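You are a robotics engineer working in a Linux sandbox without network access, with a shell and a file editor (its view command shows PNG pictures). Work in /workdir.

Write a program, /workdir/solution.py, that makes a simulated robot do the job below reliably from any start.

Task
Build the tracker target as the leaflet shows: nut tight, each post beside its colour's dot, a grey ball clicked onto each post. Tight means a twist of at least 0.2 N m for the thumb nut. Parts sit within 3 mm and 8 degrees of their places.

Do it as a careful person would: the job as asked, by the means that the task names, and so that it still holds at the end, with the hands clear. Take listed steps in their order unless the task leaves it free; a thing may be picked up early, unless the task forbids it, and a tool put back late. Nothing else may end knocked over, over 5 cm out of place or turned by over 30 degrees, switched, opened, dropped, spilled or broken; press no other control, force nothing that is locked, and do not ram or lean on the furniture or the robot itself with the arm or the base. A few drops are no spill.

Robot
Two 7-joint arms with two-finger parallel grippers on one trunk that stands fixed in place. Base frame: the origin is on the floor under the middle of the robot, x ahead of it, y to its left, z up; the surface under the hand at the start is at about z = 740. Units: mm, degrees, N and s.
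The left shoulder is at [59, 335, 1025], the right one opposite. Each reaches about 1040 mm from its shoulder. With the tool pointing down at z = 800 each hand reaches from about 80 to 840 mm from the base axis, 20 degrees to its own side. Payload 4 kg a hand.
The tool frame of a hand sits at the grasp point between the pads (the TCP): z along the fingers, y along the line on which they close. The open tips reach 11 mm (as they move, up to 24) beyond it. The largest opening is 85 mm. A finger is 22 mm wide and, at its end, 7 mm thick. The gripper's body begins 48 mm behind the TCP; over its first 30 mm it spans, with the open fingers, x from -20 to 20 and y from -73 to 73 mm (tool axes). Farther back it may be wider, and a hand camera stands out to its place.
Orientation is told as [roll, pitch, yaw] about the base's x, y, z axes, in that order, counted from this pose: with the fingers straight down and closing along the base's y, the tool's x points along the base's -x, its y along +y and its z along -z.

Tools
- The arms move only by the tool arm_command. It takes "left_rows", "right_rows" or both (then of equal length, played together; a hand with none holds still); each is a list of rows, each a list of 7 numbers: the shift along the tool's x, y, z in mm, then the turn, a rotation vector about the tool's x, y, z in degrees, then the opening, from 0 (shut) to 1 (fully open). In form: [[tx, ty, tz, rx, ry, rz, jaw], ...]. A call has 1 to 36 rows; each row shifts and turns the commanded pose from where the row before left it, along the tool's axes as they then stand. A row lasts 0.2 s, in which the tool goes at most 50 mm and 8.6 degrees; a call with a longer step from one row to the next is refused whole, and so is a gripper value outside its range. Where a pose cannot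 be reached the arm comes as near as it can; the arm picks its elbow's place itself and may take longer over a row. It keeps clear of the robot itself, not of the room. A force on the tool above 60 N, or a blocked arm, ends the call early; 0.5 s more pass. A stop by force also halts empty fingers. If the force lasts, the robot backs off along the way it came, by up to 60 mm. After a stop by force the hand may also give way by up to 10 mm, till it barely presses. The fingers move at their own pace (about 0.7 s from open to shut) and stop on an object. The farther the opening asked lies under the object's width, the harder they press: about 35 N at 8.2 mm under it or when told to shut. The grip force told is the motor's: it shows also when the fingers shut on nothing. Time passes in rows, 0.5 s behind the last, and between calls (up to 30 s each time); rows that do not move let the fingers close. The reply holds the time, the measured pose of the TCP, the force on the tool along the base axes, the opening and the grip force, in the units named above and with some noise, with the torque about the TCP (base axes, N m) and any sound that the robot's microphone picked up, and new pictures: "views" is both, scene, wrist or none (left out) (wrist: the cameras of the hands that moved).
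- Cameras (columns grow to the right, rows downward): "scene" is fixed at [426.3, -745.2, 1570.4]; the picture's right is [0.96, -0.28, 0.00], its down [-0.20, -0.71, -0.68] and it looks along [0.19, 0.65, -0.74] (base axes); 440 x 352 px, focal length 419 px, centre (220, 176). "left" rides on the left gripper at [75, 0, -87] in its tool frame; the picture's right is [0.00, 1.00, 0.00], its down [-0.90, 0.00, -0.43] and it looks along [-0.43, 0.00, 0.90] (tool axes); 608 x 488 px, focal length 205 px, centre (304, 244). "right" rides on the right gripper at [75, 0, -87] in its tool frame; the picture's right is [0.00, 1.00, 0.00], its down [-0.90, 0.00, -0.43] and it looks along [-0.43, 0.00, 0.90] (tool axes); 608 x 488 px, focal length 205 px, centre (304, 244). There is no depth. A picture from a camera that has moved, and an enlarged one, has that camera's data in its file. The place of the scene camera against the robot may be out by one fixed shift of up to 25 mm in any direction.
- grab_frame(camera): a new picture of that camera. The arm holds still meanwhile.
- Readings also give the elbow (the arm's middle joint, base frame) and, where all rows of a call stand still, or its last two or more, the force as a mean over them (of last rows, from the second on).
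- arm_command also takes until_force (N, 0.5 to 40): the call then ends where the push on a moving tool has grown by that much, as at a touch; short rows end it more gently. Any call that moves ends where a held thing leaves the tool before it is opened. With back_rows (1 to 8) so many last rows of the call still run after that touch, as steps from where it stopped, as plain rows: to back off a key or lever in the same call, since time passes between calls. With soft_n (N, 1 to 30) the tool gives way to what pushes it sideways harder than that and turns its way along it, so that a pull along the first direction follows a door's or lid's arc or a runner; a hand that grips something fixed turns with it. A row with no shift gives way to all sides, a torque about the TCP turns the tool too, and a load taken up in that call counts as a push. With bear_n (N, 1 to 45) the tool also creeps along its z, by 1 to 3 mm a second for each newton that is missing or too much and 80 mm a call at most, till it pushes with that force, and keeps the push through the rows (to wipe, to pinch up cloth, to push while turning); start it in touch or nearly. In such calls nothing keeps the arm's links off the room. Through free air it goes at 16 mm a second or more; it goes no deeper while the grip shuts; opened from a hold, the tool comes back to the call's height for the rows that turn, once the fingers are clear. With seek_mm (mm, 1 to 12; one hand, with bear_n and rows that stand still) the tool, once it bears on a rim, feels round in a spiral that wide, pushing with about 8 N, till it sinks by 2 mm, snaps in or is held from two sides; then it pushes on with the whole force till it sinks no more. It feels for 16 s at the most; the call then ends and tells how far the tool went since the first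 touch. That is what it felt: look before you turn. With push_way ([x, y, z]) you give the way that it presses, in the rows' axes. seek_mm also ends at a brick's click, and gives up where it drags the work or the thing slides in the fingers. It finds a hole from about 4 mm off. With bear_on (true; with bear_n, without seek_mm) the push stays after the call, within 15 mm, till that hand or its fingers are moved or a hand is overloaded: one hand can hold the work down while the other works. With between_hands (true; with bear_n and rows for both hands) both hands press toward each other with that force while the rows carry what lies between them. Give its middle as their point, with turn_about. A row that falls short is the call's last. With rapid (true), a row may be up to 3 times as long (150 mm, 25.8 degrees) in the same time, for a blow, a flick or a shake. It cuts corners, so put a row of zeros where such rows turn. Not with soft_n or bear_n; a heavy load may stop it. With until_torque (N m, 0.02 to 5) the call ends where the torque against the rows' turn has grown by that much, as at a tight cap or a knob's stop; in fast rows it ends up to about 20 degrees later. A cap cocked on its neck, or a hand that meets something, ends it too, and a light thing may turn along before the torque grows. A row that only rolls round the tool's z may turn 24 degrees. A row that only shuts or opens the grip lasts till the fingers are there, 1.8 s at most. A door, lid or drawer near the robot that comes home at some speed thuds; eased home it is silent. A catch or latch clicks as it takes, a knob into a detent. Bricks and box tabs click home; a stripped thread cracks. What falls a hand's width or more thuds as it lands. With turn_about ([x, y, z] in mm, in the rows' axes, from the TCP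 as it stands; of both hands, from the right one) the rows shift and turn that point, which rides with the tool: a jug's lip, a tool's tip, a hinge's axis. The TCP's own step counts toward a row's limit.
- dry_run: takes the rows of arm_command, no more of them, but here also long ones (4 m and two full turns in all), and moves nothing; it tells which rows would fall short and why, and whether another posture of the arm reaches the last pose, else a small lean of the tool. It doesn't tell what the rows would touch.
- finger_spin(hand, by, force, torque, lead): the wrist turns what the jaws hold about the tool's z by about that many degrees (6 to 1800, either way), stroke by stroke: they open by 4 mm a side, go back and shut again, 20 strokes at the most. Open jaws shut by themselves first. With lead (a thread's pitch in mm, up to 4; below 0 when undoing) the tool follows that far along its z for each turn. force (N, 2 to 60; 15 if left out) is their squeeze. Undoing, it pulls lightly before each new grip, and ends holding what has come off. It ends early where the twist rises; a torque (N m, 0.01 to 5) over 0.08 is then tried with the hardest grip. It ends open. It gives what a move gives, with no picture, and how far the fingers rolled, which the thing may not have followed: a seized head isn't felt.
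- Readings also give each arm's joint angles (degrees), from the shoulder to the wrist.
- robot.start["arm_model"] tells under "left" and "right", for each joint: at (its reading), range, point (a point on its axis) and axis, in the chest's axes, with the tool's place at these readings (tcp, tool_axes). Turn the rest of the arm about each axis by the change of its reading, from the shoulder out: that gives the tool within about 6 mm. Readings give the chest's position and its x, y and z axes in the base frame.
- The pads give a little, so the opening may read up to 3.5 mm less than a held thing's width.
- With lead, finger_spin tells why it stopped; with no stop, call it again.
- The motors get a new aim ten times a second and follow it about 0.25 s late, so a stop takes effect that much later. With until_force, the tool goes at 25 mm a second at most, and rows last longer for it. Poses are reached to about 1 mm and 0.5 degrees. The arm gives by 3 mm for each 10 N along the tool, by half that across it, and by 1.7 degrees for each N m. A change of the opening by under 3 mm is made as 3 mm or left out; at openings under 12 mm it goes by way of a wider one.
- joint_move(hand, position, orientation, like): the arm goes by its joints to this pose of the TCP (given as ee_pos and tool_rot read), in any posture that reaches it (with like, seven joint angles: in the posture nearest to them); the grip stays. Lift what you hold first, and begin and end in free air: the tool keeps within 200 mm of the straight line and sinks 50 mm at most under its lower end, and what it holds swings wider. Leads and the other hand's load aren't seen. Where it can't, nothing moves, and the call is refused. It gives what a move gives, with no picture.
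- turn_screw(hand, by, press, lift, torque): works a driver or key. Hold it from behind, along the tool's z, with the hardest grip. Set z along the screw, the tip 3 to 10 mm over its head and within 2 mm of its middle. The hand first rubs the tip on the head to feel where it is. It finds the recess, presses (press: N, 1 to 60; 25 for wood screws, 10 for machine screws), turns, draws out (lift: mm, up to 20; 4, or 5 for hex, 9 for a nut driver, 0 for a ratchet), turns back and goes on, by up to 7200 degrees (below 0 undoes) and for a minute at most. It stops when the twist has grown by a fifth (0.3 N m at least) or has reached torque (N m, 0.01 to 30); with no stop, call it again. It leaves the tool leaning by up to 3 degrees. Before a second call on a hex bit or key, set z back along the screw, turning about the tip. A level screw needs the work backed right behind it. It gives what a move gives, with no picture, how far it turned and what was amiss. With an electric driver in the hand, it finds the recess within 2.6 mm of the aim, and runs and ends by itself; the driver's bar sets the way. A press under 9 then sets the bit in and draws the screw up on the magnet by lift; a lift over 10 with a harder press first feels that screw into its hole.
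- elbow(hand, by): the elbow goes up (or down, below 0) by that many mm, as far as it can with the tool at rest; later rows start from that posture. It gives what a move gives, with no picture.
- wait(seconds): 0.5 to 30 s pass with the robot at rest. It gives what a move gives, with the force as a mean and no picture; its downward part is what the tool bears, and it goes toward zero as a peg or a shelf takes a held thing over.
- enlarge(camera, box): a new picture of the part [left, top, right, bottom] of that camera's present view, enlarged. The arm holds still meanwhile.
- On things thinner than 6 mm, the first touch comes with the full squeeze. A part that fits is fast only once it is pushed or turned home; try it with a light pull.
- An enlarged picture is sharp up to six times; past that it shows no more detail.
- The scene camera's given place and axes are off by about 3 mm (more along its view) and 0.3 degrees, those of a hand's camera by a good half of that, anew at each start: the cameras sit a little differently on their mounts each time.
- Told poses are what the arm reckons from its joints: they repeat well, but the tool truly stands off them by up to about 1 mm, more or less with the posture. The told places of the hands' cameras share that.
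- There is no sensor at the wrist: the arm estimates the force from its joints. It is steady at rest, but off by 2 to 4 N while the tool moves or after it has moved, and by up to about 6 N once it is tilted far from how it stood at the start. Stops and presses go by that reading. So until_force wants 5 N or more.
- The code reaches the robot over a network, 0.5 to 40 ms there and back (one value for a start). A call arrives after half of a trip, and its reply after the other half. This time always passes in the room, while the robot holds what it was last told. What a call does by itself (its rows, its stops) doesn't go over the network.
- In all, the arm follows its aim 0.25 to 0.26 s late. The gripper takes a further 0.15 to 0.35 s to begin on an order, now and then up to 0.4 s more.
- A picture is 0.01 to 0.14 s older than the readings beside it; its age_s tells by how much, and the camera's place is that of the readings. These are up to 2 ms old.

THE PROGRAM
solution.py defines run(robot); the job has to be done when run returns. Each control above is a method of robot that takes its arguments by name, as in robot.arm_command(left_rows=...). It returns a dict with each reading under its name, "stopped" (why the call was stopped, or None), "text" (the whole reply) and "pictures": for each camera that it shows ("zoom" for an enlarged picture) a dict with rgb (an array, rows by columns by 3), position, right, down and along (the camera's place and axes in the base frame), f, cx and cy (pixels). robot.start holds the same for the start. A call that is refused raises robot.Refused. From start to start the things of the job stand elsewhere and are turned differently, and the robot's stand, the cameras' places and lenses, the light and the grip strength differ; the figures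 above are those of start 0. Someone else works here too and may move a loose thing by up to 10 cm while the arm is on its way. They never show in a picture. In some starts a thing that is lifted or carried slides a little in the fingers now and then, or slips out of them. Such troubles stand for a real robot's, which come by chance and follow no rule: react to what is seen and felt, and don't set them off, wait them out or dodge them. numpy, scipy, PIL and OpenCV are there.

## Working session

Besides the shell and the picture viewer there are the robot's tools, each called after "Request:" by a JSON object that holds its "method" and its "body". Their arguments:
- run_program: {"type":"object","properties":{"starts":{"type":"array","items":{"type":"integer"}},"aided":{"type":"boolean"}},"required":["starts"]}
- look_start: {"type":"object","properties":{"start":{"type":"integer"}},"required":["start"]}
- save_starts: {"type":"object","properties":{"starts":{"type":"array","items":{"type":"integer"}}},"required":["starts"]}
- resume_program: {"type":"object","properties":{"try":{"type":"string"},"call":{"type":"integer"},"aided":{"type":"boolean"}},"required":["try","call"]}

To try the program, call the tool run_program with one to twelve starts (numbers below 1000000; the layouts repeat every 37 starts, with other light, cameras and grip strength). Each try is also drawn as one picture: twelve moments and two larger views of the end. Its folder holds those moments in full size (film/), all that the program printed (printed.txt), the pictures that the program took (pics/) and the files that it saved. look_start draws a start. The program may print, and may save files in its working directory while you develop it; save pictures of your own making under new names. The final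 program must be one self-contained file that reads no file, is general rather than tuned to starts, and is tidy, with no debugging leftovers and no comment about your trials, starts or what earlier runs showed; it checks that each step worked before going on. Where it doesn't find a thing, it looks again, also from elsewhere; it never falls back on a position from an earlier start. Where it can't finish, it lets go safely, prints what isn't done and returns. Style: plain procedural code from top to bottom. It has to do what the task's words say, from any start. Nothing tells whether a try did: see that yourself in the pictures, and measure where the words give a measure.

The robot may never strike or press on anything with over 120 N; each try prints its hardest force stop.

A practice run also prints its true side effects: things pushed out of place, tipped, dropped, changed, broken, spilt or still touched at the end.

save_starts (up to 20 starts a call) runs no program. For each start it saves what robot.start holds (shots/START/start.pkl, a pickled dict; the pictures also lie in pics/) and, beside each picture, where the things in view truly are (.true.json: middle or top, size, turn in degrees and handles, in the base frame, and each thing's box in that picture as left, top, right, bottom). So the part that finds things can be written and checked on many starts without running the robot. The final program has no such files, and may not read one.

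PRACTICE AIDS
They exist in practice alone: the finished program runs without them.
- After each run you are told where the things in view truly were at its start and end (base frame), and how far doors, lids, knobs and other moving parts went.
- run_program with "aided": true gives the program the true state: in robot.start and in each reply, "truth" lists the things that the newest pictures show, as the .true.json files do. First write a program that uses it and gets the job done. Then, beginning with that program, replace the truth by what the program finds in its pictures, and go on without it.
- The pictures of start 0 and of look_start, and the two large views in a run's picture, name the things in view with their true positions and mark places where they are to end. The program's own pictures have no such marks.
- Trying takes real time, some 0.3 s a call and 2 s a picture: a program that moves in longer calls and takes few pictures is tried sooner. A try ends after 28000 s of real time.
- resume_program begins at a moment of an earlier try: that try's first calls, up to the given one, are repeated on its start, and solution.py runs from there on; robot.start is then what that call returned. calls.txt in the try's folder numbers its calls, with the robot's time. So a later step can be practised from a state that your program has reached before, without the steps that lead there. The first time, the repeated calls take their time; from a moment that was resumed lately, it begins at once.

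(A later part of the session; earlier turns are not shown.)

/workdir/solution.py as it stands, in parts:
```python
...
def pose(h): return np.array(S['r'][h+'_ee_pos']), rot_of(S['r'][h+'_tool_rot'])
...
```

View /workdir/tmp/a.png

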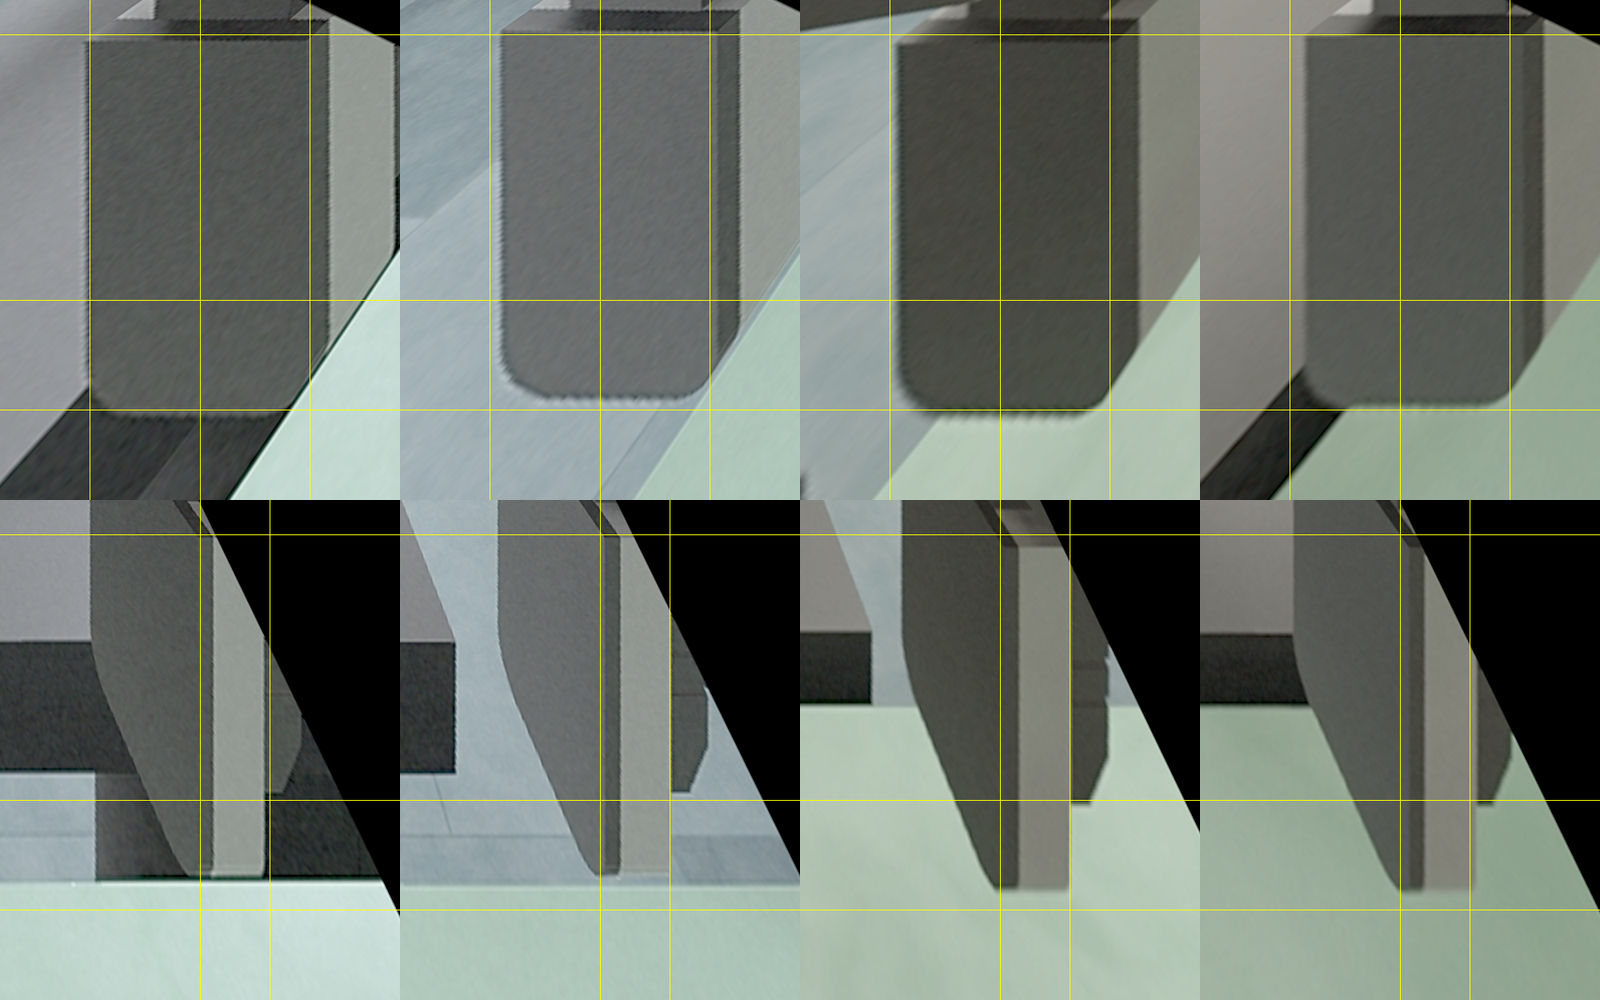

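```bash
mkdir -p /workdir/src; cd /workdir; cat > src/a_head.py <<'E'
"""Builds the tracker target: spacers, star and bar onto the stem, nut tight, six posts, six balls.

Lengths are in mm, angles in degrees, forces in N. A pose is a pair (place, axes) in the base frame.
"""
from types import SimpleNamespace

import cv2
import numpy as np
from scipy.ndimage import gaussian_filter1d
from scipy.spatial.transform import Rotation

TABLE = 740.0
UP = np.array([0.0, 0.0, 1.0])
SIDE = {"left": 1, "right": -1}
FULL_OPENING = 85.0
READ_ZERO = np.diag([-1.0, 1.0, -1.0])      # the tool's axes where its orientation reads [0, 0, 0]

cell = SimpleNamespace()                    # the robot, its last readings and what is known of the table


class Trouble(Exception):
    """A step did not go as it should; the text says what was noticed."""


# ---------------------------------------------------------------- geometry

def turn(vector):
    return Rotation.from_rotvec(vector, degrees=True).as_matrix()


def turn_of(axes):
    return Rotation.from_matrix(axes).as_rotvec(degrees=True)


def bearing(vector):
    return np.degrees(np.arctan2(vector[1], vector[0]))


def along(angle):
    return np.array([np.cos(np.radians(angle)), np.sin(np.radians(angle)), 0.0])


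def wrap(angle):
    return (angle + 180) % 360 - 180


def length(vector):
    return float(np.linalg.norm(vector))


def placed(points, pose):
    return np.asarray(points) @ pose[1].T + pose[0]


def compose(outer, inner):
    return placed(inner[0], outer), outer[1] @ inner[1]


def inverse(pose):
    return -pose[1].T @ pose[0], pose[1].T


def raised(pose, by):
    return pose[0] + by * UP, pose[1]


def tool_axes(heading, tilt):
    """The hand with its camera toward `heading` and its fingers tilted that way from straight down."""
    return turn(heading * UP) @ turn([0, -tilt, 0]) @ np.diag([1.0, -1.0, -1.0])


def heading_and_tilt(axes):
    heading = bearing(axes[:, 1]) + 90
    return heading, np.degrees(np.arctan2(axes[:, 2] @ along(heading), -axes[2, 2]))


def ring(radius, z, at=(0, 0)):
    angles = np.linspace(0, 2 * np.pi, 40, endpoint=False)
    return np.c_[at[0] + radius * np.cos(angles), at[1] + radius * np.sin(angles), np.full(40, z)]


def lathe(*profile, at=(0, 0)):
    return np.vstack([ring(radius, z, at) for radius, z in profile])


def sphere(radius, z):
    return lathe(*[(radius * np.sin(a), z + radius * np.cos(a)) for a in np.linspace(0.08, np.pi - 0.08, 20)])


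def block(xs, ys, zs, spacing=1e9):
    """The corners of a box, or with `spacing` a grid of points all over its faces."""
    ticks = [np.linspace(a, b, max(2, int(np.ceil(abs(b - a) / spacing)) + 1)) for a, b in (xs, ys, zs)]
    grid = np.stack(np.meshgrid(*ticks, indexing="ij"), -1)
    outer = np.ones(grid.shape[:3], bool)
    outer[1:-1, 1:-1, 1:-1] = False
    return grid[outer]


E
cat > src/c_arm.py <<'E'
# ---------------------------------------------------------------- arms

def order(name, **arguments):
    reply = getattr(cell.robot, name)(**arguments)
    if "left_ee_pos" in reply:
        cell.reading = reply
    return reply


def tool_pose(hand):
    axes = Rotation.from_euler("xyz", cell.reading[hand + "_tool_rot"], degrees=True).as_matrix() @ READ_ZERO
    return np.array(cell.reading[hand + "_ee_pos"], float), axes


def measure_arm(hand):
    model = cell.reading["arm_model"][hand]
    joints = np.array(model["point"])
    return SimpleNamespace(
        shoulder=joints[1] @ np.array(cell.reading["chest axes"]) + cell.reading["chest position"],
        upper=length(joints[3] - joints[1]), fore=length(joints[5] - joints[3]), hand=length(model["tcp"] - joints[5]),
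        aim=tool_pose(hand), opening=FULL_OPENING, lens=np.zeros(3), gains=None, load=None)


def arm_bearing(hand, pose):
    arm = cell.arms[hand]
    return bearing(pose[0] - arm.hand * pose[1][:, 2] - arm.shoulder)


def strain(hand, pose):
    """How awkward a pose is for the arm: 0 if easy, infinite if out of reach."""
    arm = cell.arms[hand]
    wrist = pose[0] - arm.hand * pose[1][:, 2]
    span = length(wrist - arm.shoulder)
    spare = arm.upper + arm.fore - span
    heading, tilt = heading_and_tilt(pose[1])
    swing = abs(wrap(heading - arm_bearing(hand, pose)))
    if spare < 5 or span < 285 or wrist[0] < 190 or swing > 135 or SIDE[hand] * pose[0][1] < -260:
        return np.inf
    out = (wrist - arm.shoulder) / span
    down = (out[2] * out - UP) / length(out[2] * out - UP)
    fold = np.arccos((arm.fore ** 2 + span ** 2 - arm.upper ** 2) / (2 * arm.fore * span))
    bend = np.degrees(np.arccos((np.cos(fold) * out + np.sin(fold) * down) @ pose[1][:, 2]))
    if bend > 105:
        return np.inf
    sideways = abs(np.sin(np.radians(tilt))) * min(swing, 90) / 30
    return (max(0, 1 - spare / 40) + max(0, 350 - span) / 60 + max(0, 15 - bend) / 30 + (swing / 130) ** 2
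            + sideways ** 2)


def play(hand, poses, step=40.0, **options):
    """Leads the tool straight through the poses, in rows of at most `step`; gives the last reply."""
    arm = cell.arms[hand]
    place, axes = arm.aim
    rows = []
    for next_place, next_axes in poses:
        spin = turn_of(axes.T @ next_axes)
        count = int(max(1, np.ceil(length(next_place - place) / step), np.ceil(length(spin) / 8)))
        for _ in range(count):
            rows.append([*(axes.T @ (next_place - place) / count), *(spin / count), arm.opening / FULL_OPENING])
            axes = axes @ turn(spin / count)
        place = next_place
    arm.aim = poses[-1]
    for first in range(0, len(rows), 36):
        reply = order("arm_command", **{hand + "_rows": np.array(rows[first:first + 36]).tolist()}, **options)
        if reply["stopped"]:
            break
    if reply["stopped"] or "bear_n" in options or not is_at(hand, arm.aim):
        arm.aim = tool_pose(hand)
    return reply


def is_at(hand, pose):
    place, axes = tool_pose(hand)
    return length(place - pose[0]) < 4 and length(turn_of(axes.T @ pose[1])) < 2


def swing_to(hand, pose):
    """Goes to a pose in free air by the joints, and so untangles the arm."""
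    direction = arm_bearing(hand, pose)
    roll = wrap(heading_and_tilt(pose[1])[0] - direction)
    like = [-SIDE[hand] * direction, 35, 0, 85, 0, 55, -SIDE[hand] * roll]
    orientation = Rotation.from_matrix(pose[1] @ READ_ZERO).as_euler("xyz", degrees=True)
    try:
        order("joint_move", hand=hand, position=pose[0].tolist(), orientation=orientation.tolist(),
              like=[float(angle) for angle in like])
    except cell.robot.Refused as refusal:
        raise Trouble(f"the {hand} arm can't get to its pose ({refusal})")
    cell.arms[hand].aim = pose if is_at(hand, pose) else tool_pose(hand)


def set_opening(hand, opening):
    cell.arms[hand].opening = float(np.clip(opening, 0, FULL_OPENING))
    play(hand, [cell.arms[hand].aim] * 5)
    return cell.reading[hand + "_width"]


E
cat > src/d_cam.py <<'E'
# ---------------------------------------------------------------- cameras

LENS = np.array([75.0, 0.0, -87.5])         # the hand camera's nominal place and axes in the tool frame
LENS_AXES = np.array([[0.0, 1.0, 0.0], [-0.9026, 0.0, -0.4305], [-0.4305, 0.0, 0.9026]]).T
TABLE_TINT = np.array([0.8, 1.0, 0.8])


def project(view, points):
    seen = (np.asarray(points) - view.eye) @ view.axes
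    return seen[..., :2] / np.maximum(seen[..., 2:], 1.0) * view.focal + view.centre


def on_level(view, pixel, z):
    ray = view.axes @ [*((pixel - view.centre) / view.focal), 1.0]
    return view.eye + ray * (z - view.eye[2]) / min(ray[2], -1e-3)


def scale_at(view, point):
    """Pixels to a millimetre."""
    return view.focal / max((point - view.eye) @ view.axes[:, 2], 1.0)


def make_view(hand, picture):
    """A picture with its colours evened out by the table's, and the camera's calibrated place."""
    arm = cell.arms[hand]
    rgb = cv2.GaussianBlur(np.asarray(picture["rgb"], np.float32), (0, 0), 0.6)
    pixels = rgb[::4, ::4].reshape(-1, 3) + 1
    greenness = pixels[:, 1] / np.sqrt(pixels[:, 0] * pixels[:, 2])
    table = pixels[(greenness > 1.12) & (greenness < 1.7) & (pixels[:, 1] > 35)]
    if len(table) > 0.15 * len(pixels) or arm.gains is None:
        arm.gains = TABLE_TINT / np.median(table if len(table) else pixels, axis=0)
    tool = tool_pose(hand)
    return SimpleNamespace(
        rgb=rgb * arm.gains.astype(np.float32), eye=np.asarray(picture["position"]) + tool[1] @ arm.lens,
        axes=np.column_stack([picture["right"], picture["down"], picture["along"]]), focal=picture["f"],
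        centre=np.array([picture["cx"], picture["cy"]]) - 0.5, tool=tool, opening=cell.reading[hand + "_width"],
        maps={})


def snap(hand, box):
    return make_view(hand, order("enlarge", camera=hand, box=[int(edge) for edge in box])["pictures"]["zoom"])


def snap_around(hand, points, margin):
    """An enlarged picture that holds the points with a margin around them."""
    whole = cell.robot.start["pictures"][hand]
    size = np.array(whole["rgb"].shape[1::-1])
    place, axes = tool_pose(hand)
    view = SimpleNamespace(eye=place + axes @ LENS, axes=axes @ LENS_AXES, focal=whole["f"], centre=size / 2)
    pixels = project(view, points)
    need = np.ptp(pixels, axis=0) + 2 * margin * scale_at(view, np.mean(points, axis=0))
    half = size * np.clip(max(need / size), 1 / 6, 1) / 2
    middle = np.clip((pixels.min(0) + pixels.max(0)) / 2, half, size - half)
    return snap(hand, [*(middle - half), *(middle + half)])


E
cat > tmp/devlog.py <<'E'

import pickle, time
LOG = open('log.txt', 'w')
def log(*a): print(*[np.round(v,2).tolist() if isinstance(v,(np.ndarray,float,np.floating)) else v for v in a], file=LOG, flush=True)
VIEWS = []
_order = order
NCALL = [0]
def order(name, **a):
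    NCALL[0] += 1
    r = _order(name, **a)
    if name != 'enlarge':
        h = a.get('hand') or ('left' if 'left_rows' in a else 'right')
        c = cell.reading
        hd, tl = heading_and_tilt(tool_pose(h)[1])
        extra = {k: v for k, v in a.items() if 'rows' not in k and k not in ('hand', 'like', 'position', 'orientation')}
        note = [l for l in r['text'].split('\n') if not l.startswith(('time', 'left_', 'right_', 'chest'))]
        log(' ', NCALL[0], name[:5], h[0], c['time'], c[h+'_ee_pos'], round(float(wrap(hd)),1), round(float(tl),1), 'F', c[h+'_force'], 'w', c[h+'_width'], c[h+'_grasp_force'], [int(j) for j in c[h+'_joint angles']], extra or '', note or '')
    return r
_make_view = make_view
def make_view(hand, picture):
    v = _make_view(hand, picture)
    v.id = NCALL[0]
    VIEWS.append(dict(id=NCALL[0], hand=hand, pic={k: x for k, x in picture.items() if k != 'rgb'}, reading={k: x for k, x in cell.reading.items() if k not in ('pictures', 'text', 'arm_model')}, lens=cell.arms[hand].lens.copy()))
    pickle.dump(VIEWS, open('views.pkl', 'wb'))
    return v
E
cat src/a_head.py src/c_arm.py src/d_cam.py tmp/devlog.py > solution.py; cat >> solution.py <<'E'
def run(robot):
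    cell.robot, cell.reading = robot, robot.start
    cell.arms = {hand: measure_arm(hand) for hand in SIDE}
    park = lambda h: (np.array([380., SIDE[h]*450, 980]), tool_axes(0, 0))
    for h in SIDE:
        swing_to(h, park(h))
    for h, s in SIDE.items():
        spots = [(445, s*480, 0), (590, s*480, 25), (590, s*240, 25)] + ([(590, 0, 25), (445, 0, 0)] if s < 0 else []) + [(445, s*240, 0)]
        for x, y, tilt in spots:
            play(h, [(np.array([x, y, 975.]), tool_axes(0, tilt))])
            snap(h, [144, 40, 464, 297])
            if tilt: snap(h, [194, 220, 414, 396])
        play(h, [park(h)])
E
```

```text
(no output)
```

Request:
{"method": "run_program", "body": {"starts": [0,9,16,22,24,34,36,8,13,33]}}

```text
start 0: the program ran to its end; ended at 35 s after 29 calls; force stops 0; side effects: none; picture: runs/010_start0/film.png
truly, at the start (base frame, mm): short spacer middle [600.0, 195.0, 750.0], turned -64.0 degrees; four-armed star middle [869.0, 206.0, 748.0], turned 10.0 degrees; long spacer middle [599.0, -123.0, 755.0], turned 125.0 degrees; two-armed bar middle [824.0, -42.0, 748.0], turned 178.0 degrees; long post middle [737.0, 255.0, 784.0], turned -90.0 degrees; medium post middle [683.0, 205.0, 774.0], turned -90.0 degrees; short post middle [585.0, 86.0, 760.0], turned -7.0 degrees; medium post middle [737.0, 205.0, 774.0], turned -90.0 degrees; long post middle [737.0, 155.0, 784.0], turned -90.0 degrees; short post middle [520.0, 332.0, 760.0], turned 151.0 degrees; thumb nut middle [799.0, -197.0, 747.0], turned 132.0 degrees; marker ball middle [637.0, -203.0, 752.0], turned 83.0 degrees; marker ball middle [537.0, -338.0, 752.0], turned -130.0 degrees; marker ball middle [715.0, -412.0, 760.0], turned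 -172.0 degrees; marker ball middle [693.0, -199.0, 752.0], turned -55.0 degrees; marker ball middle [659.0, -268.0, 752.0], turned -74.0 degrees
truly, at the end (base frame, mm): short spacer middle [600.0, 195.0, 750.0], turned -64.0 degrees; four-armed star middle [869.0, 206.0, 748.0], turned 10.0 degrees; long spacer middle [599.0, -123.0, 755.0], turned 125.0 degrees; two-armed bar middle [824.0, -42.0, 748.0], turned 178.0 degrees; long post middle [737.0, 255.0, 784.0], turned -90.0 degrees; medium post middle [683.0, 205.0, 774.0], turned -90.0 degrees; short post middle [585.0, 86.0, 760.0], turned -7.0 degrees; medium post middle [737.0, 205.0, 774.0], turned -90.0 degrees; long post middle [737.0, 155.0, 784.0], turned -90.0 degrees; short post middle [520.0, 332.0, 760.0], turned 151.0 degrees; thumb nut middle [799.0, -197.0, 747.0], turned 132.0 degrees; marker ball middle [637.0, -203.0, 752.0], turned 83.0 degrees; marker ball middle [537.0, -338.0, 752.0], turned -130.0 degrees; marker ball middle [715.0, -412.0, 760.0], turned -172.0 degrees; marker ball middle [693.0, -199.0, 752.0], turned -55.0 degrees; marker ball middle [659.0, -268.0, 752.0], turned -74.0 degrees

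start 9: the program ran to its end; ended at 32 s after 29 calls; force stops 0; side effects: none; picture: runs/010_start9/film.png
truly, at the start (base frame, mm): short spacer middle [671.0, 151.0, 750.0], turned -145.0 degrees; four-armed star middle [775.0, 316.0, 748.0], turned 13.0 degrees; long spacer middle [699.0, -131.0, 755.0], turned -114.0 degrees; two-armed bar middle [778.0, -7.0, 748.0], turned -33.0 degrees; long post middle [637.0, 355.0, 784.0], turned -90.0 degrees; medium post middle [583.0, 305.0, 774.0], turned -90.0 degrees; short post middle [513.0, 101.0, 760.0], turned -35.0 degrees; medium post middle [637.0, 305.0, 774.0], turned -90.0 degrees; long post middle [637.0, 255.0, 784.0], turned -90.0 degrees; short post middle [528.0, 438.0, 760.0], turned 96.0 degrees; thumb nut middle [589.0, -123.0, 747.0], turned -26.0 degrees; marker ball middle [648.0, -97.0, 752.0], turned 37.0 degrees; marker ball middle [593.0, -164.0, 748.0], turned -167.0 degrees; marker ball middle [588.0, -368.0, 760.0], turned -43.0 degrees; marker ball middle [792.0, -146.0, 752.0], turned -23.0 degrees; marker ball middle [773.0, -216.0, 752.0], turned -55.0 degrees
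truly, at the end (base frame, mm): short spacer middle [671.0, 151.0, 750.0], turned -145.0 degrees; four-armed star middle [775.0, 316.0, 748.0], turned 13.0 degrees; long spacer middle [699.0, -131.0, 755.0], turned -114.0 degrees; two-armed bar middle [778.0, -7.0, 748.0], turned -33.0 degrees; long post middle [637.0, 355.0, 784.0], turned -90.0 degrees; medium post middle [583.0, 305.0, 774.0], turned -90.0 degrees; short post middle [513.0, 101.0, 760.0], turned -35.0 degrees; medium post middle [637.0, 305.0, 774.0], turned -90.0 degrees; long post middle [637.0, 255.0, 784.0], turned -90.0 degrees; short post middle [528.0, 438.0, 760.0], turned 96.0 degrees; thumb nut middle [589.0, -123.0, 747.0], turned -26.0 degrees; marker ball middle [648.0, -97.0, 752.0], turned 37.0 degrees; marker ball middle [593.0, -164.0, 748.0], turned -167.0 degrees; marker ball middle [588.0, -368.0, 760.0], turned -43.0 degrees; marker ball middle [792.0, -146.0, 752.0], turned -23.0 degrees; marker ball middle [773.0, -216.0, 752.0], turned -55.0 degrees

start 16: the program ran to its end; ended at 33 s after 29 calls; force stops 0; side effects: none; picture: runs/010_start16/film.png
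truly, at the start (base frame, mm): short spacer middle [720.0, 395.0, 750.0], turned -76.0 degrees; four-armed star middle [702.0, 264.0, 748.0], turned -76.0 degrees; long spacer middle [575.0, -71.0, 755.0], turned 108.0 degrees; two-armed bar middle [737.0, -77.0, 748.0], turned -179.0 degrees; long post middle [587.0, 405.0, 784.0], turned -90.0 degrees; medium post middle [533.0, 355.0, 774.0], turned -90.0 degrees; short post middle [561.0, 239.0, 746.0], turned -1.0 degrees; medium post middle [587.0, 355.0, 774.0], turned -90.0 degrees; long post middle [587.0, 305.0, 784.0], turned -90.0 degrees; short post middle [441.0, 307.0, 760.0], turned 17.0 degrees; thumb nut middle [650.0, -55.0, 747.0], turned -114.0 degrees; marker ball middle [463.0, -12.0, 752.0], turned -107.0 degrees; marker ball middle [451.0, -94.0, 752.0], turned 28.0 degrees; marker ball middle [559.0, -206.0, 760.0], turned 43.0 degrees; marker ball middle [500.0, -134.0, 752.0], turned -100.0 degrees; marker ball middle [653.0, -125.0, 752.0], turned 2.0 degrees
truly, at the end (base frame, mm): short spacer middle [720.0, 395.0, 750.0], turned -76.0 degrees; four-armed star middle [702.0, 264.0, 748.0], turned -76.0 degrees; long spacer middle [575.0, -71.0, 755.0], turned 108.0 degrees; two-armed bar middle [737.0, -77.0, 748.0], turned -179.0 degrees; long post middle [587.0, 405.0, 784.0], turned -90.0 degrees; medium post middle [533.0, 355.0, 774.0], turned -90.0 degrees; short post middle [561.0, 239.0, 746.0], turned -1.0 degrees; medium post middle [587.0, 355.0, 774.0], turned -90.0 degrees; long post middle [587.0, 305.0, 784.0], turned -90.0 degrees; short post middle [441.0, 307.0, 760.0], turned 17.0 degrees; thumb nut middle [650.0, -55.0, 747.0], turned -114.0 degrees; marker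 ball middle [463.0, -12.0, 752.0], turned -107.0 degrees; marker ball middle [451.0, -94.0, 752.0], turned 28.0 degrees; marker ball middle [559.0, -206.0, 760.0], turned 43.0 degrees; marker ball middle [500.0, -134.0, 752.0], turned -100.0 degrees; marker ball middle [653.0, -125.0, 752.0], turned 2.0 degrees

start 22: the program ran to its end; ended at 35 s after 29 calls; force stops 0; side effects: none; picture: runs/010_start22/film.png
truly, at the start (base frame, mm): short spacer middle [456.0, 144.0, 750.0], turned 44.0 degrees; four-armed star middle [725.0, 189.0, 748.0], turned 164.0 degrees; long spacer middle [709.0, -149.0, 755.0], turned -129.0 degrees; two-armed bar middle [698.0, 10.0, 748.0], turned 11.0 degrees; long post middle [587.0, 205.0, 784.0], turned -90.0 degrees; medium post middle [533.0, 155.0, 774.0], turned -90.0 degrees; short post middle [400.0, 33.0, 760.0], turned 154.0 degrees; medium post middle [587.0, 155.0, 774.0], turned -90.0 degrees; long post middle [587.0, 105.0, 784.0], turned -90.0 degrees; short post middle [432.0, 218.0, 760.0], turned 9.0 degrees; thumb nut middle [588.0, -269.0, 747.0], turned 20.0 degrees; marker ball middle [406.0, -282.0, 752.0], turned -150.0 degrees; marker ball middle [524.0, -320.0, 752.0], turned -43.0 degrees; marker ball middle [356.0, -447.0, 752.0], turned 18.0 degrees; marker ball middle [629.0, -319.0, 752.0], turned -74.0 degrees; marker ball middle [552.0, -403.0, 760.0], turned -16.0 degrees
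truly, at the end (base frame, mm): short spacer middle [456.0, 144.0, 750.0], turned 44.0 degrees; four-armed star middle [725.0, 189.0, 748.0], turned 164.0 degrees; long spacer middle [709.0, -149.0, 755.0], turned -129.0 degrees; two-armed bar middle [698.0, 10.0, 748.0], turned 11.0 degrees; long post middle [587.0, 205.0, 784.0], turned -90.0 degrees; medium post middle [533.0, 155.0, 774.0], turned -90.0 degrees; short post middle [400.0, 33.0, 760.0], turned 154.0 degrees; medium post middle [587.0, 155.0, 774.0], turned -90.0 degrees; long post middle [587.0, 105.0, 784.0], turned -90.0 degrees; short post middle [432.0, 218.0, 760.0], turned 9.0 degrees; thumb nut middle [588.0, -269.0, 747.0], turned 20.0 degrees; marker ball middle [406.0, -282.0, 752.0], turned -150.0 degrees; marker ball middle [524.0, -320.0, 752.0], turned -43.0 degrees; marker ball middle [356.0, -447.0, 752.0], turned 18.0 degrees; marker ball middle [629.0, -319.0, 752.0], turned -74.0 degrees; marker ball middle [552.0, -403.0, 760.0], turned -16.0 degrees

start 24: the program ran to its end; ended at 34 s after 29 calls; force stops 0; side effects: none; picture: runs/010_start24/film.png
truly, at the start (base frame, mm): short spacer middle [712.0, 66.0, 750.0], turned -79.0 degrees; four-armed star middle [726.0, 254.0, 748.0], turned 20.0 degrees; long spacer middle [627.0, -96.0, 755.0], turned -39.0 degrees; two-armed bar middle [453.0, -69.0, 748.0], turned -177.0 degrees; long post middle [587.0, 355.0, 784.0], turned -90.0 degrees; medium post middle [533.0, 305.0, 774.0], turned -90.0 degrees; short post middle [401.0, 264.0, 760.0], turned 42.0 degrees; medium post middle [587.0, 305.0, 774.0], turned -90.0 degrees; long post middle [587.0, 255.0, 784.0], turned -90.0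 degrees; short post middle [381.0, 356.0, 760.0], turned 150.0 degrees; thumb nut middle [701.0, 21.0, 747.0], turned -13.0 degrees; marker ball middle [476.0, -186.0, 752.0], turned 32.0 degrees; marker ball middle [456.0, -332.0, 752.0], turned 135.0 degrees; marker ball middle [476.0, -419.0, 752.0], turned -162.0 degrees; marker ball middle [587.0, -245.0, 760.0], turned -90.0 degrees; marker ball middle [515.0, -310.0, 760.0], turned 122.0 degrees
truly, at the end (base frame, mm): short spacer middle [712.0, 66.0, 750.0], turned -79.0 degrees; four-armed star middle [726.0, 254.0, 748.0], turned 20.0 degrees; long spacer middle [627.0, -96.0, 755.0], turned -39.0 degrees; two-armed bar middle [453.0, -69.0, 748.0], turned -177.0 degrees; long post middle [587.0, 355.0, 784.0], turned -90.0 degrees; medium post middle [533.0, 305.0, 774.0], turned -90.0 degrees; short post middle [401.0, 264.0, 760.0], turned 42.0 degrees; medium post middle [587.0, 305.0, 774.0], turned -90.0 degrees; long post middle [587.0, 255.0, 784.0], turned -90.0 degrees; short post middle [381.0, 356.0, 760.0], turned 150.0 degrees; marker ball middle [476.0, -186.0, 752.0], turned 32.0 degrees; marker ball middle [456.0, -332.0, 752.0], turned 135.0 degrees; marker ball middle [476.0, -419.0, 752.0], turned -162.0 degrees; marker ball middle [587.0, -245.0, 760.0], turned -90.0 degrees; marker ball middle [515.0, -310.0, 760.0], turned 122.0 degrees; marker ball middle [587.0, -345.0, 760.0], turned -90.0 degrees

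start 34: the program ran to its end; ended at 33 s after 29 calls; force stops 0; side effects: none; picture: runs/010_start34/film.png
truly, at the start (base frame, mm): short spacer middle [528.0, 336.0, 750.0], turned -111.0 degrees; four-armed star middle [698.0, 171.0, 748.0], turned -101.0 degrees; long spacer middle [592.0, 35.0, 755.0], turned -51.0 degrees; two-armed bar middle [666.0, -290.0, 748.0], turned 63.0 degrees; long post middle [587.0, 205.0, 784.0], turned -90.0 degrees; medium post middle [533.0, 155.0, 774.0], turned -90.0 degrees; short post middle [460.0, 63.0, 760.0], turned -141.0 degrees; medium post middle [587.0, 155.0, 774.0], turned -90.0 degrees; long post middle [587.0, 105.0, 784.0], turned -90.0 degrees; short post middle [434.0, 194.0, 760.0], turned 129.0 degrees; thumb nut middle [489.0, -275.0, 747.0], turned 72.0 degrees; marker ball middle [446.0, -428.0, 752.0], turned 16.0 degrees; marker ball middle [533.0, -445.0, 760.0], turned -90.0 degrees; marker ball middle [455.0, -493.0, 748.0], turned 71.0 degrees; marker ball middle [563.0, -409.0, 760.0], turned 4.0 degrees; marker ball middle [716.0, -361.0, 752.0], turned 68.0 degrees
truly, at the end (base frame, mm): short spacer middle [528.0, 336.0, 750.0], turned -111.0 degrees; four-armed star middle [698.0, 171.0, 748.0], turned -101.0 degrees; long spacer middle [592.0, 35.0, 755.0], turned -51.0 degrees; two-armed bar middle [666.0, -290.0, 748.0], turned 63.0 degrees; long post middle [587.0, 205.0, 784.0], turned -90.0 degrees; medium post middle [533.0, 155.0, 774.0], turned -90.0 degrees; short post middle [460.0, 63.0, 760.0], turned -141.0 degrees; medium post middle [587.0, 155.0, 774.0], turned -90.0 degrees; long post middle [587.0, 105.0, 784.0], turned -90.0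 degrees; short post middle [434.0, 194.0, 760.0], turned 129.0 degrees; thumb nut middle [489.0, -275.0, 747.0], turned 72.0 degrees; marker ball middle [446.0, -428.0, 752.0], turned 16.0 degrees; marker ball middle [533.0, -445.0, 760.0], turned -90.0 degrees; marker ball middle [455.0, -493.0, 748.0], turned 71.0 degrees; marker ball middle [563.0, -409.0, 760.0], turned 4.0 degrees; marker ball middle [716.0, -361.0, 752.0], turned 68.0 degrees

start 36: the program ran to its end; ended at 33 s after 29 calls; force stops 0; side effects: none; picture: runs/010_start36/film.png
truly, at the start (base frame, mm): short spacer middle [532.0, 90.0, 750.0], turned -111.0 degrees; four-armed star middle [755.0, 375.0, 748.0], turned 60.0 degrees; long spacer middle [693.0, -112.0, 755.0], turned 70.0 degrees; two-armed bar middle [771.0, 75.0, 748.0], turned -102.0 degrees; long post middle [637.0, 355.0, 784.0], turned -90.0 degrees; medium post middle [583.0, 305.0, 774.0], turned -90.0 degrees; short post middle [598.0, 212.0, 760.0], turned -135.0 degrees; medium post middle [637.0, 305.0, 774.0], turned -90.0 degrees; long post middle [637.0, 255.0, 784.0], turned -90.0 degrees; short post middle [515.0, 238.0, 760.0], turned -20.0 degrees; thumb nut middle [713.0, -186.0, 747.0], turned -127.0 degrees; marker ball middle [442.0, -221.0, 752.0], turned 94.0 degrees; marker ball middle [527.0, -302.0, 752.0], turned -85.0 degrees; marker ball middle [373.0, -331.0, 752.0], turned -32.0 degrees; marker ball middle [637.0, -245.0, 760.0], turned -90.0 degrees; marker ball middle [732.0, -310.0, 748.0], turned 25.0 degrees
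truly, at the end (base frame, mm): short spacer middle [532.0, 90.0, 750.0], turned -111.0 degrees; four-armed star middle [755.0, 375.0, 748.0], turned 60.0 degrees; long spacer middle [693.0, -112.0, 755.0], turned 70.0 degrees; two-armed bar middle [771.0, 75.0, 748.0], turned -102.0 degrees; long post middle [637.0, 355.0, 784.0], turned -90.0 degrees; medium post middle [583.0, 305.0, 774.0], turned -90.0 degrees; short post middle [598.0, 212.0, 760.0], turned -135.0 degrees; medium post middle [637.0, 305.0, 774.0], turned -90.0 degrees; long post middle [637.0, 255.0, 784.0], turned -90.0 degrees; short post middle [515.0, 238.0, 760.0], turned -20.0 degrees; thumb nut middle [713.0, -186.0, 747.0], turned -127.0 degrees; marker ball middle [442.0, -221.0, 752.0], turned 94.0 degrees; marker ball middle [527.0, -302.0, 752.0], turned -85.0 degrees; marker ball middle [373.0, -331.0, 752.0], turned -32.0 degrees; marker ball middle [637.0, -245.0, 760.0], turned -90.0 degrees; marker ball middle [732.0, -310.0, 748.0], turned 25.0 degrees

start 8: the program ran to its end; ended at 33 s after 29 calls; force stops 0; side effects: none; picture: runs/010_start8/film.png
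truly, at the start (base frame, mm): short spacer middle [478.0, 24.0, 750.0], turned -147.0 degrees; four-armed star middle [817.0, 285.0, 748.0], turned -113.0 degrees; long spacer middle [783.0, 78.0, 755.0], turned 162.0 degrees; two-armed bar middle [770.0, -113.0, 748.0], turned -33.0 degrees; long post middle [637.0, 305.0, 784.0], turned -90.0 degrees; medium post middle [583.0, 255.0, 774.0], turned -90.0 degrees; short post middle [434.0, 6.0, 760.0], turned -117.0 degrees; medium post middle [637.0, 255.0, 774.0], turned -90.0 degrees; long post middle [637.0, 205.0, 784.0], turned -90.0 degrees; short post middle [407.0, 290.0, 760.0], turned 38.0 degrees; thumb nut middle [592.0, -195.0, 747.0], turned -90.0 degrees; marker ball middle [522.0, -309.0, 752.0], turned 148.0 degrees; marker ball middle [600.0, -294.0, 760.0], turned 139.0 degrees; marker ball middle [539.0, -352.0, 752.0], turned 118.0 degrees; marker ball middle [693.0, -167.0, 752.0], turned 120.0 degrees; marker ball middle [605.0, -334.0, 760.0], turned 96.0 degrees
truly, at the end (base frame, mm): short spacer middle [478.0, 24.0, 750.0], turned -147.0 degrees; four-armed star middle [817.0, 285.0, 748.0], turned -113.0 degrees; long spacer middle [783.0, 78.0, 755.0], turned 162.0 degrees; two-armed bar middle [770.0, -113.0, 748.0], turned -33.0 degrees; long post middle [637.0, 305.0, 784.0], turned -90.0 degrees; medium post middle [583.0, 255.0, 774.0], turned -90.0 degrees; short post middle [434.0, 6.0, 760.0], turned -117.0 degrees; medium post middle [637.0, 255.0, 774.0], turned -90.0 degrees; long post middle [637.0, 205.0, 784.0], turned -90.0 degrees; short post middle [407.0, 290.0, 760.0], turned 38.0 degrees; thumb nut middle [592.0, -195.0, 747.0], turned -90.0 degrees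; marker ball middle [522.0, -309.0, 752.0], turned 148.0 degrees; marker ball middle [600.0, -294.0, 760.0], turned 139.0 degrees; marker ball middle [539.0, -352.0, 752.0], turned 118.0 degrees; marker ball middle [693.0, -167.0, 752.0], turned 120.0 degrees; marker ball middle [605.0, -334.0, 760.0], turned 96.0 degrees

start 13: the program ran to its end; ended at 34 s after 29 calls; force stops 0; side effects: none; picture: runs/010_start13/film.png
truly, at the start (base frame, mm): short spacer middle [549.0, 261.0, 750.0], turned -164.0 degrees; four-armed star middle [830.0, 28.0, 748.0], turned 90.0 degrees; long spacer middle [816.0, -223.0, 755.0], turned 91.0 degrees; two-armed bar middle [714.0, -242.0, 748.0], turned 95.0 degrees; long post middle [687.0, 205.0, 784.0], turned -90.0 degrees; medium post middle [633.0, 155.0, 774.0], turned -90.0 degrees; short post middle [514.0, 106.0, 760.0], turned -19.0 degrees; medium post middle [687.0, 155.0, 774.0], turned -90.0 degrees; long post middle [687.0, 105.0, 784.0], turned -90.0 degrees; short post middle [580.0, 313.0, 760.0], turned -86.0 degrees; thumb nut middle [602.0, -340.0, 747.0], turned -13.0 degrees; marker ball middle [514.0, -401.0, 752.0], turned -122.0 degrees; marker ball middle [531.0, -358.0, 752.0], turned 35.0 degrees; marker ball middle [633.0, -495.0, 760.0], turned -90.0 degrees; marker ball middle [696.0, -404.0, 760.0], turned 105.0 degrees; marker ball middle [683.0, -452.0, 760.0], turned 159.0 degrees
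truly, at the end (base frame, mm): short spacer middle [549.0, 261.0, 750.0], turned -164.0 degrees; four-armed star middle [830.0, 28.0, 748.0], turned 90.0 degrees; long spacer middle [816.0, -223.0, 755.0], turned 91.0 degrees; two-armed bar middle [714.0, -242.0, 748.0], turned 95.0 degrees; long post middle [687.0, 205.0, 784.0], turned -90.0 degrees; medium post middle [633.0, 155.0, 774.0], turned -90.0 degrees; short post middle [514.0, 106.0, 760.0], turned -19.0 degrees; medium post middle [687.0, 155.0, 774.0], turned -90.0 degrees; long post middle [687.0, 105.0, 784.0], turned -90.0 degrees; short post middle [580.0, 313.0, 760.0], turned -86.0 degrees; thumb nut middle [602.0, -340.0, 747.0], turned -13.0 degrees; marker ball middle [514.0, -401.0, 752.0], turned -122.0 degrees; marker ball middle [531.0, -358.0, 752.0], turned 35.0 degrees; marker ball middle [633.0, -495.0, 760.0], turned -90.0 degrees; marker ball middle [696.0, -404.0, 760.0], turned 105.0 degrees; marker ball middle [683.0, -452.0, 760.0], turned 159.0 degrees

start 33: the program ran to its end; ended at 34 s after 29 calls; force stops 0; side effects: none; picture: runs/010_start33/film.png
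truly, at the start (base frame, mm): short spacer middle [820.0, 98.0, 750.0], turned -128.0 degrees; four-armed star middle [837.0, 414.0, 748.0], turned 77.0 degrees; long spacer middle [574.0, 18.0, 755.0], turned 79.0 degrees; two-armed bar middle [543.0, -80.0, 748.0], turned 33.0 degrees; long post middle [687.0, 405.0, 784.0], turned -90.0 degrees; medium post middle [633.0, 355.0, 774.0], turned -90.0 degrees; short post middle [476.0, 165.0, 760.0], turned -68.0 degrees; medium post middle [687.0, 355.0, 774.0], turned -90.0 degrees; long post middle [687.0, 305.0, 784.0], turned -90.0 degrees; short post middle [450.0, 327.0, 760.0], turned -9.0 degrees; thumb nut middle [736.0, -101.0, 747.0], turned 80.0 degrees; marker ball middle [617.0, -174.0, 760.0], turned 54.0 degrees; marker ball middle [559.0, -212.0, 752.0], turned -136.0 degrees; marker ball middle [559.0, -259.0, 752.0], turned -110.0 degrees; marker ball middle [668.0, -204.0, 760.0], turned 76.0 degrees; marker ball middle [687.0, -245.0, 760.0], turned -90.0 degrees
truly, at the end (base frame, mm): short spacer middle [820.0, 98.0, 750.0], turned -128.0 degrees; four-armed star middle [837.0, 414.0, 748.0], turned 77.0 degrees; long spacer middle [574.0, 18.0, 755.0], turned 79.0 degrees; two-armed bar middle [543.0, -80.0, 748.0], turned 33.0 degrees; long post middle [687.0, 405.0, 784.0], turned -90.0 degrees; medium post middle [633.0, 355.0, 774.0], turned -90.0 degrees; short post middle [476.0, 165.0, 760.0], turned -68.0 degrees; medium post middle [687.0, 355.0, 774.0], turned -90.0 degrees; long post middle [687.0, 305.0, 784.0], turned -90.0 degrees; short post middle [450.0, 327.0, 760.0], turned -9.0 degrees; thumb nut middle [736.0, -101.0, 747.0], turned 80.0 degrees; marker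 ball middle [617.0, -174.0, 760.0], turned 54.0 degrees; marker ball middle [559.0, -212.0, 752.0], turned -136.0 degrees; marker ball middle [559.0, -259.0, 752.0], turned -110.0 degrees; marker ball middle [668.0, -204.0, 760.0], turned 76.0 degrees; marker ball middle [687.0, -245.0, 760.0], turned -90.0 degrees
```

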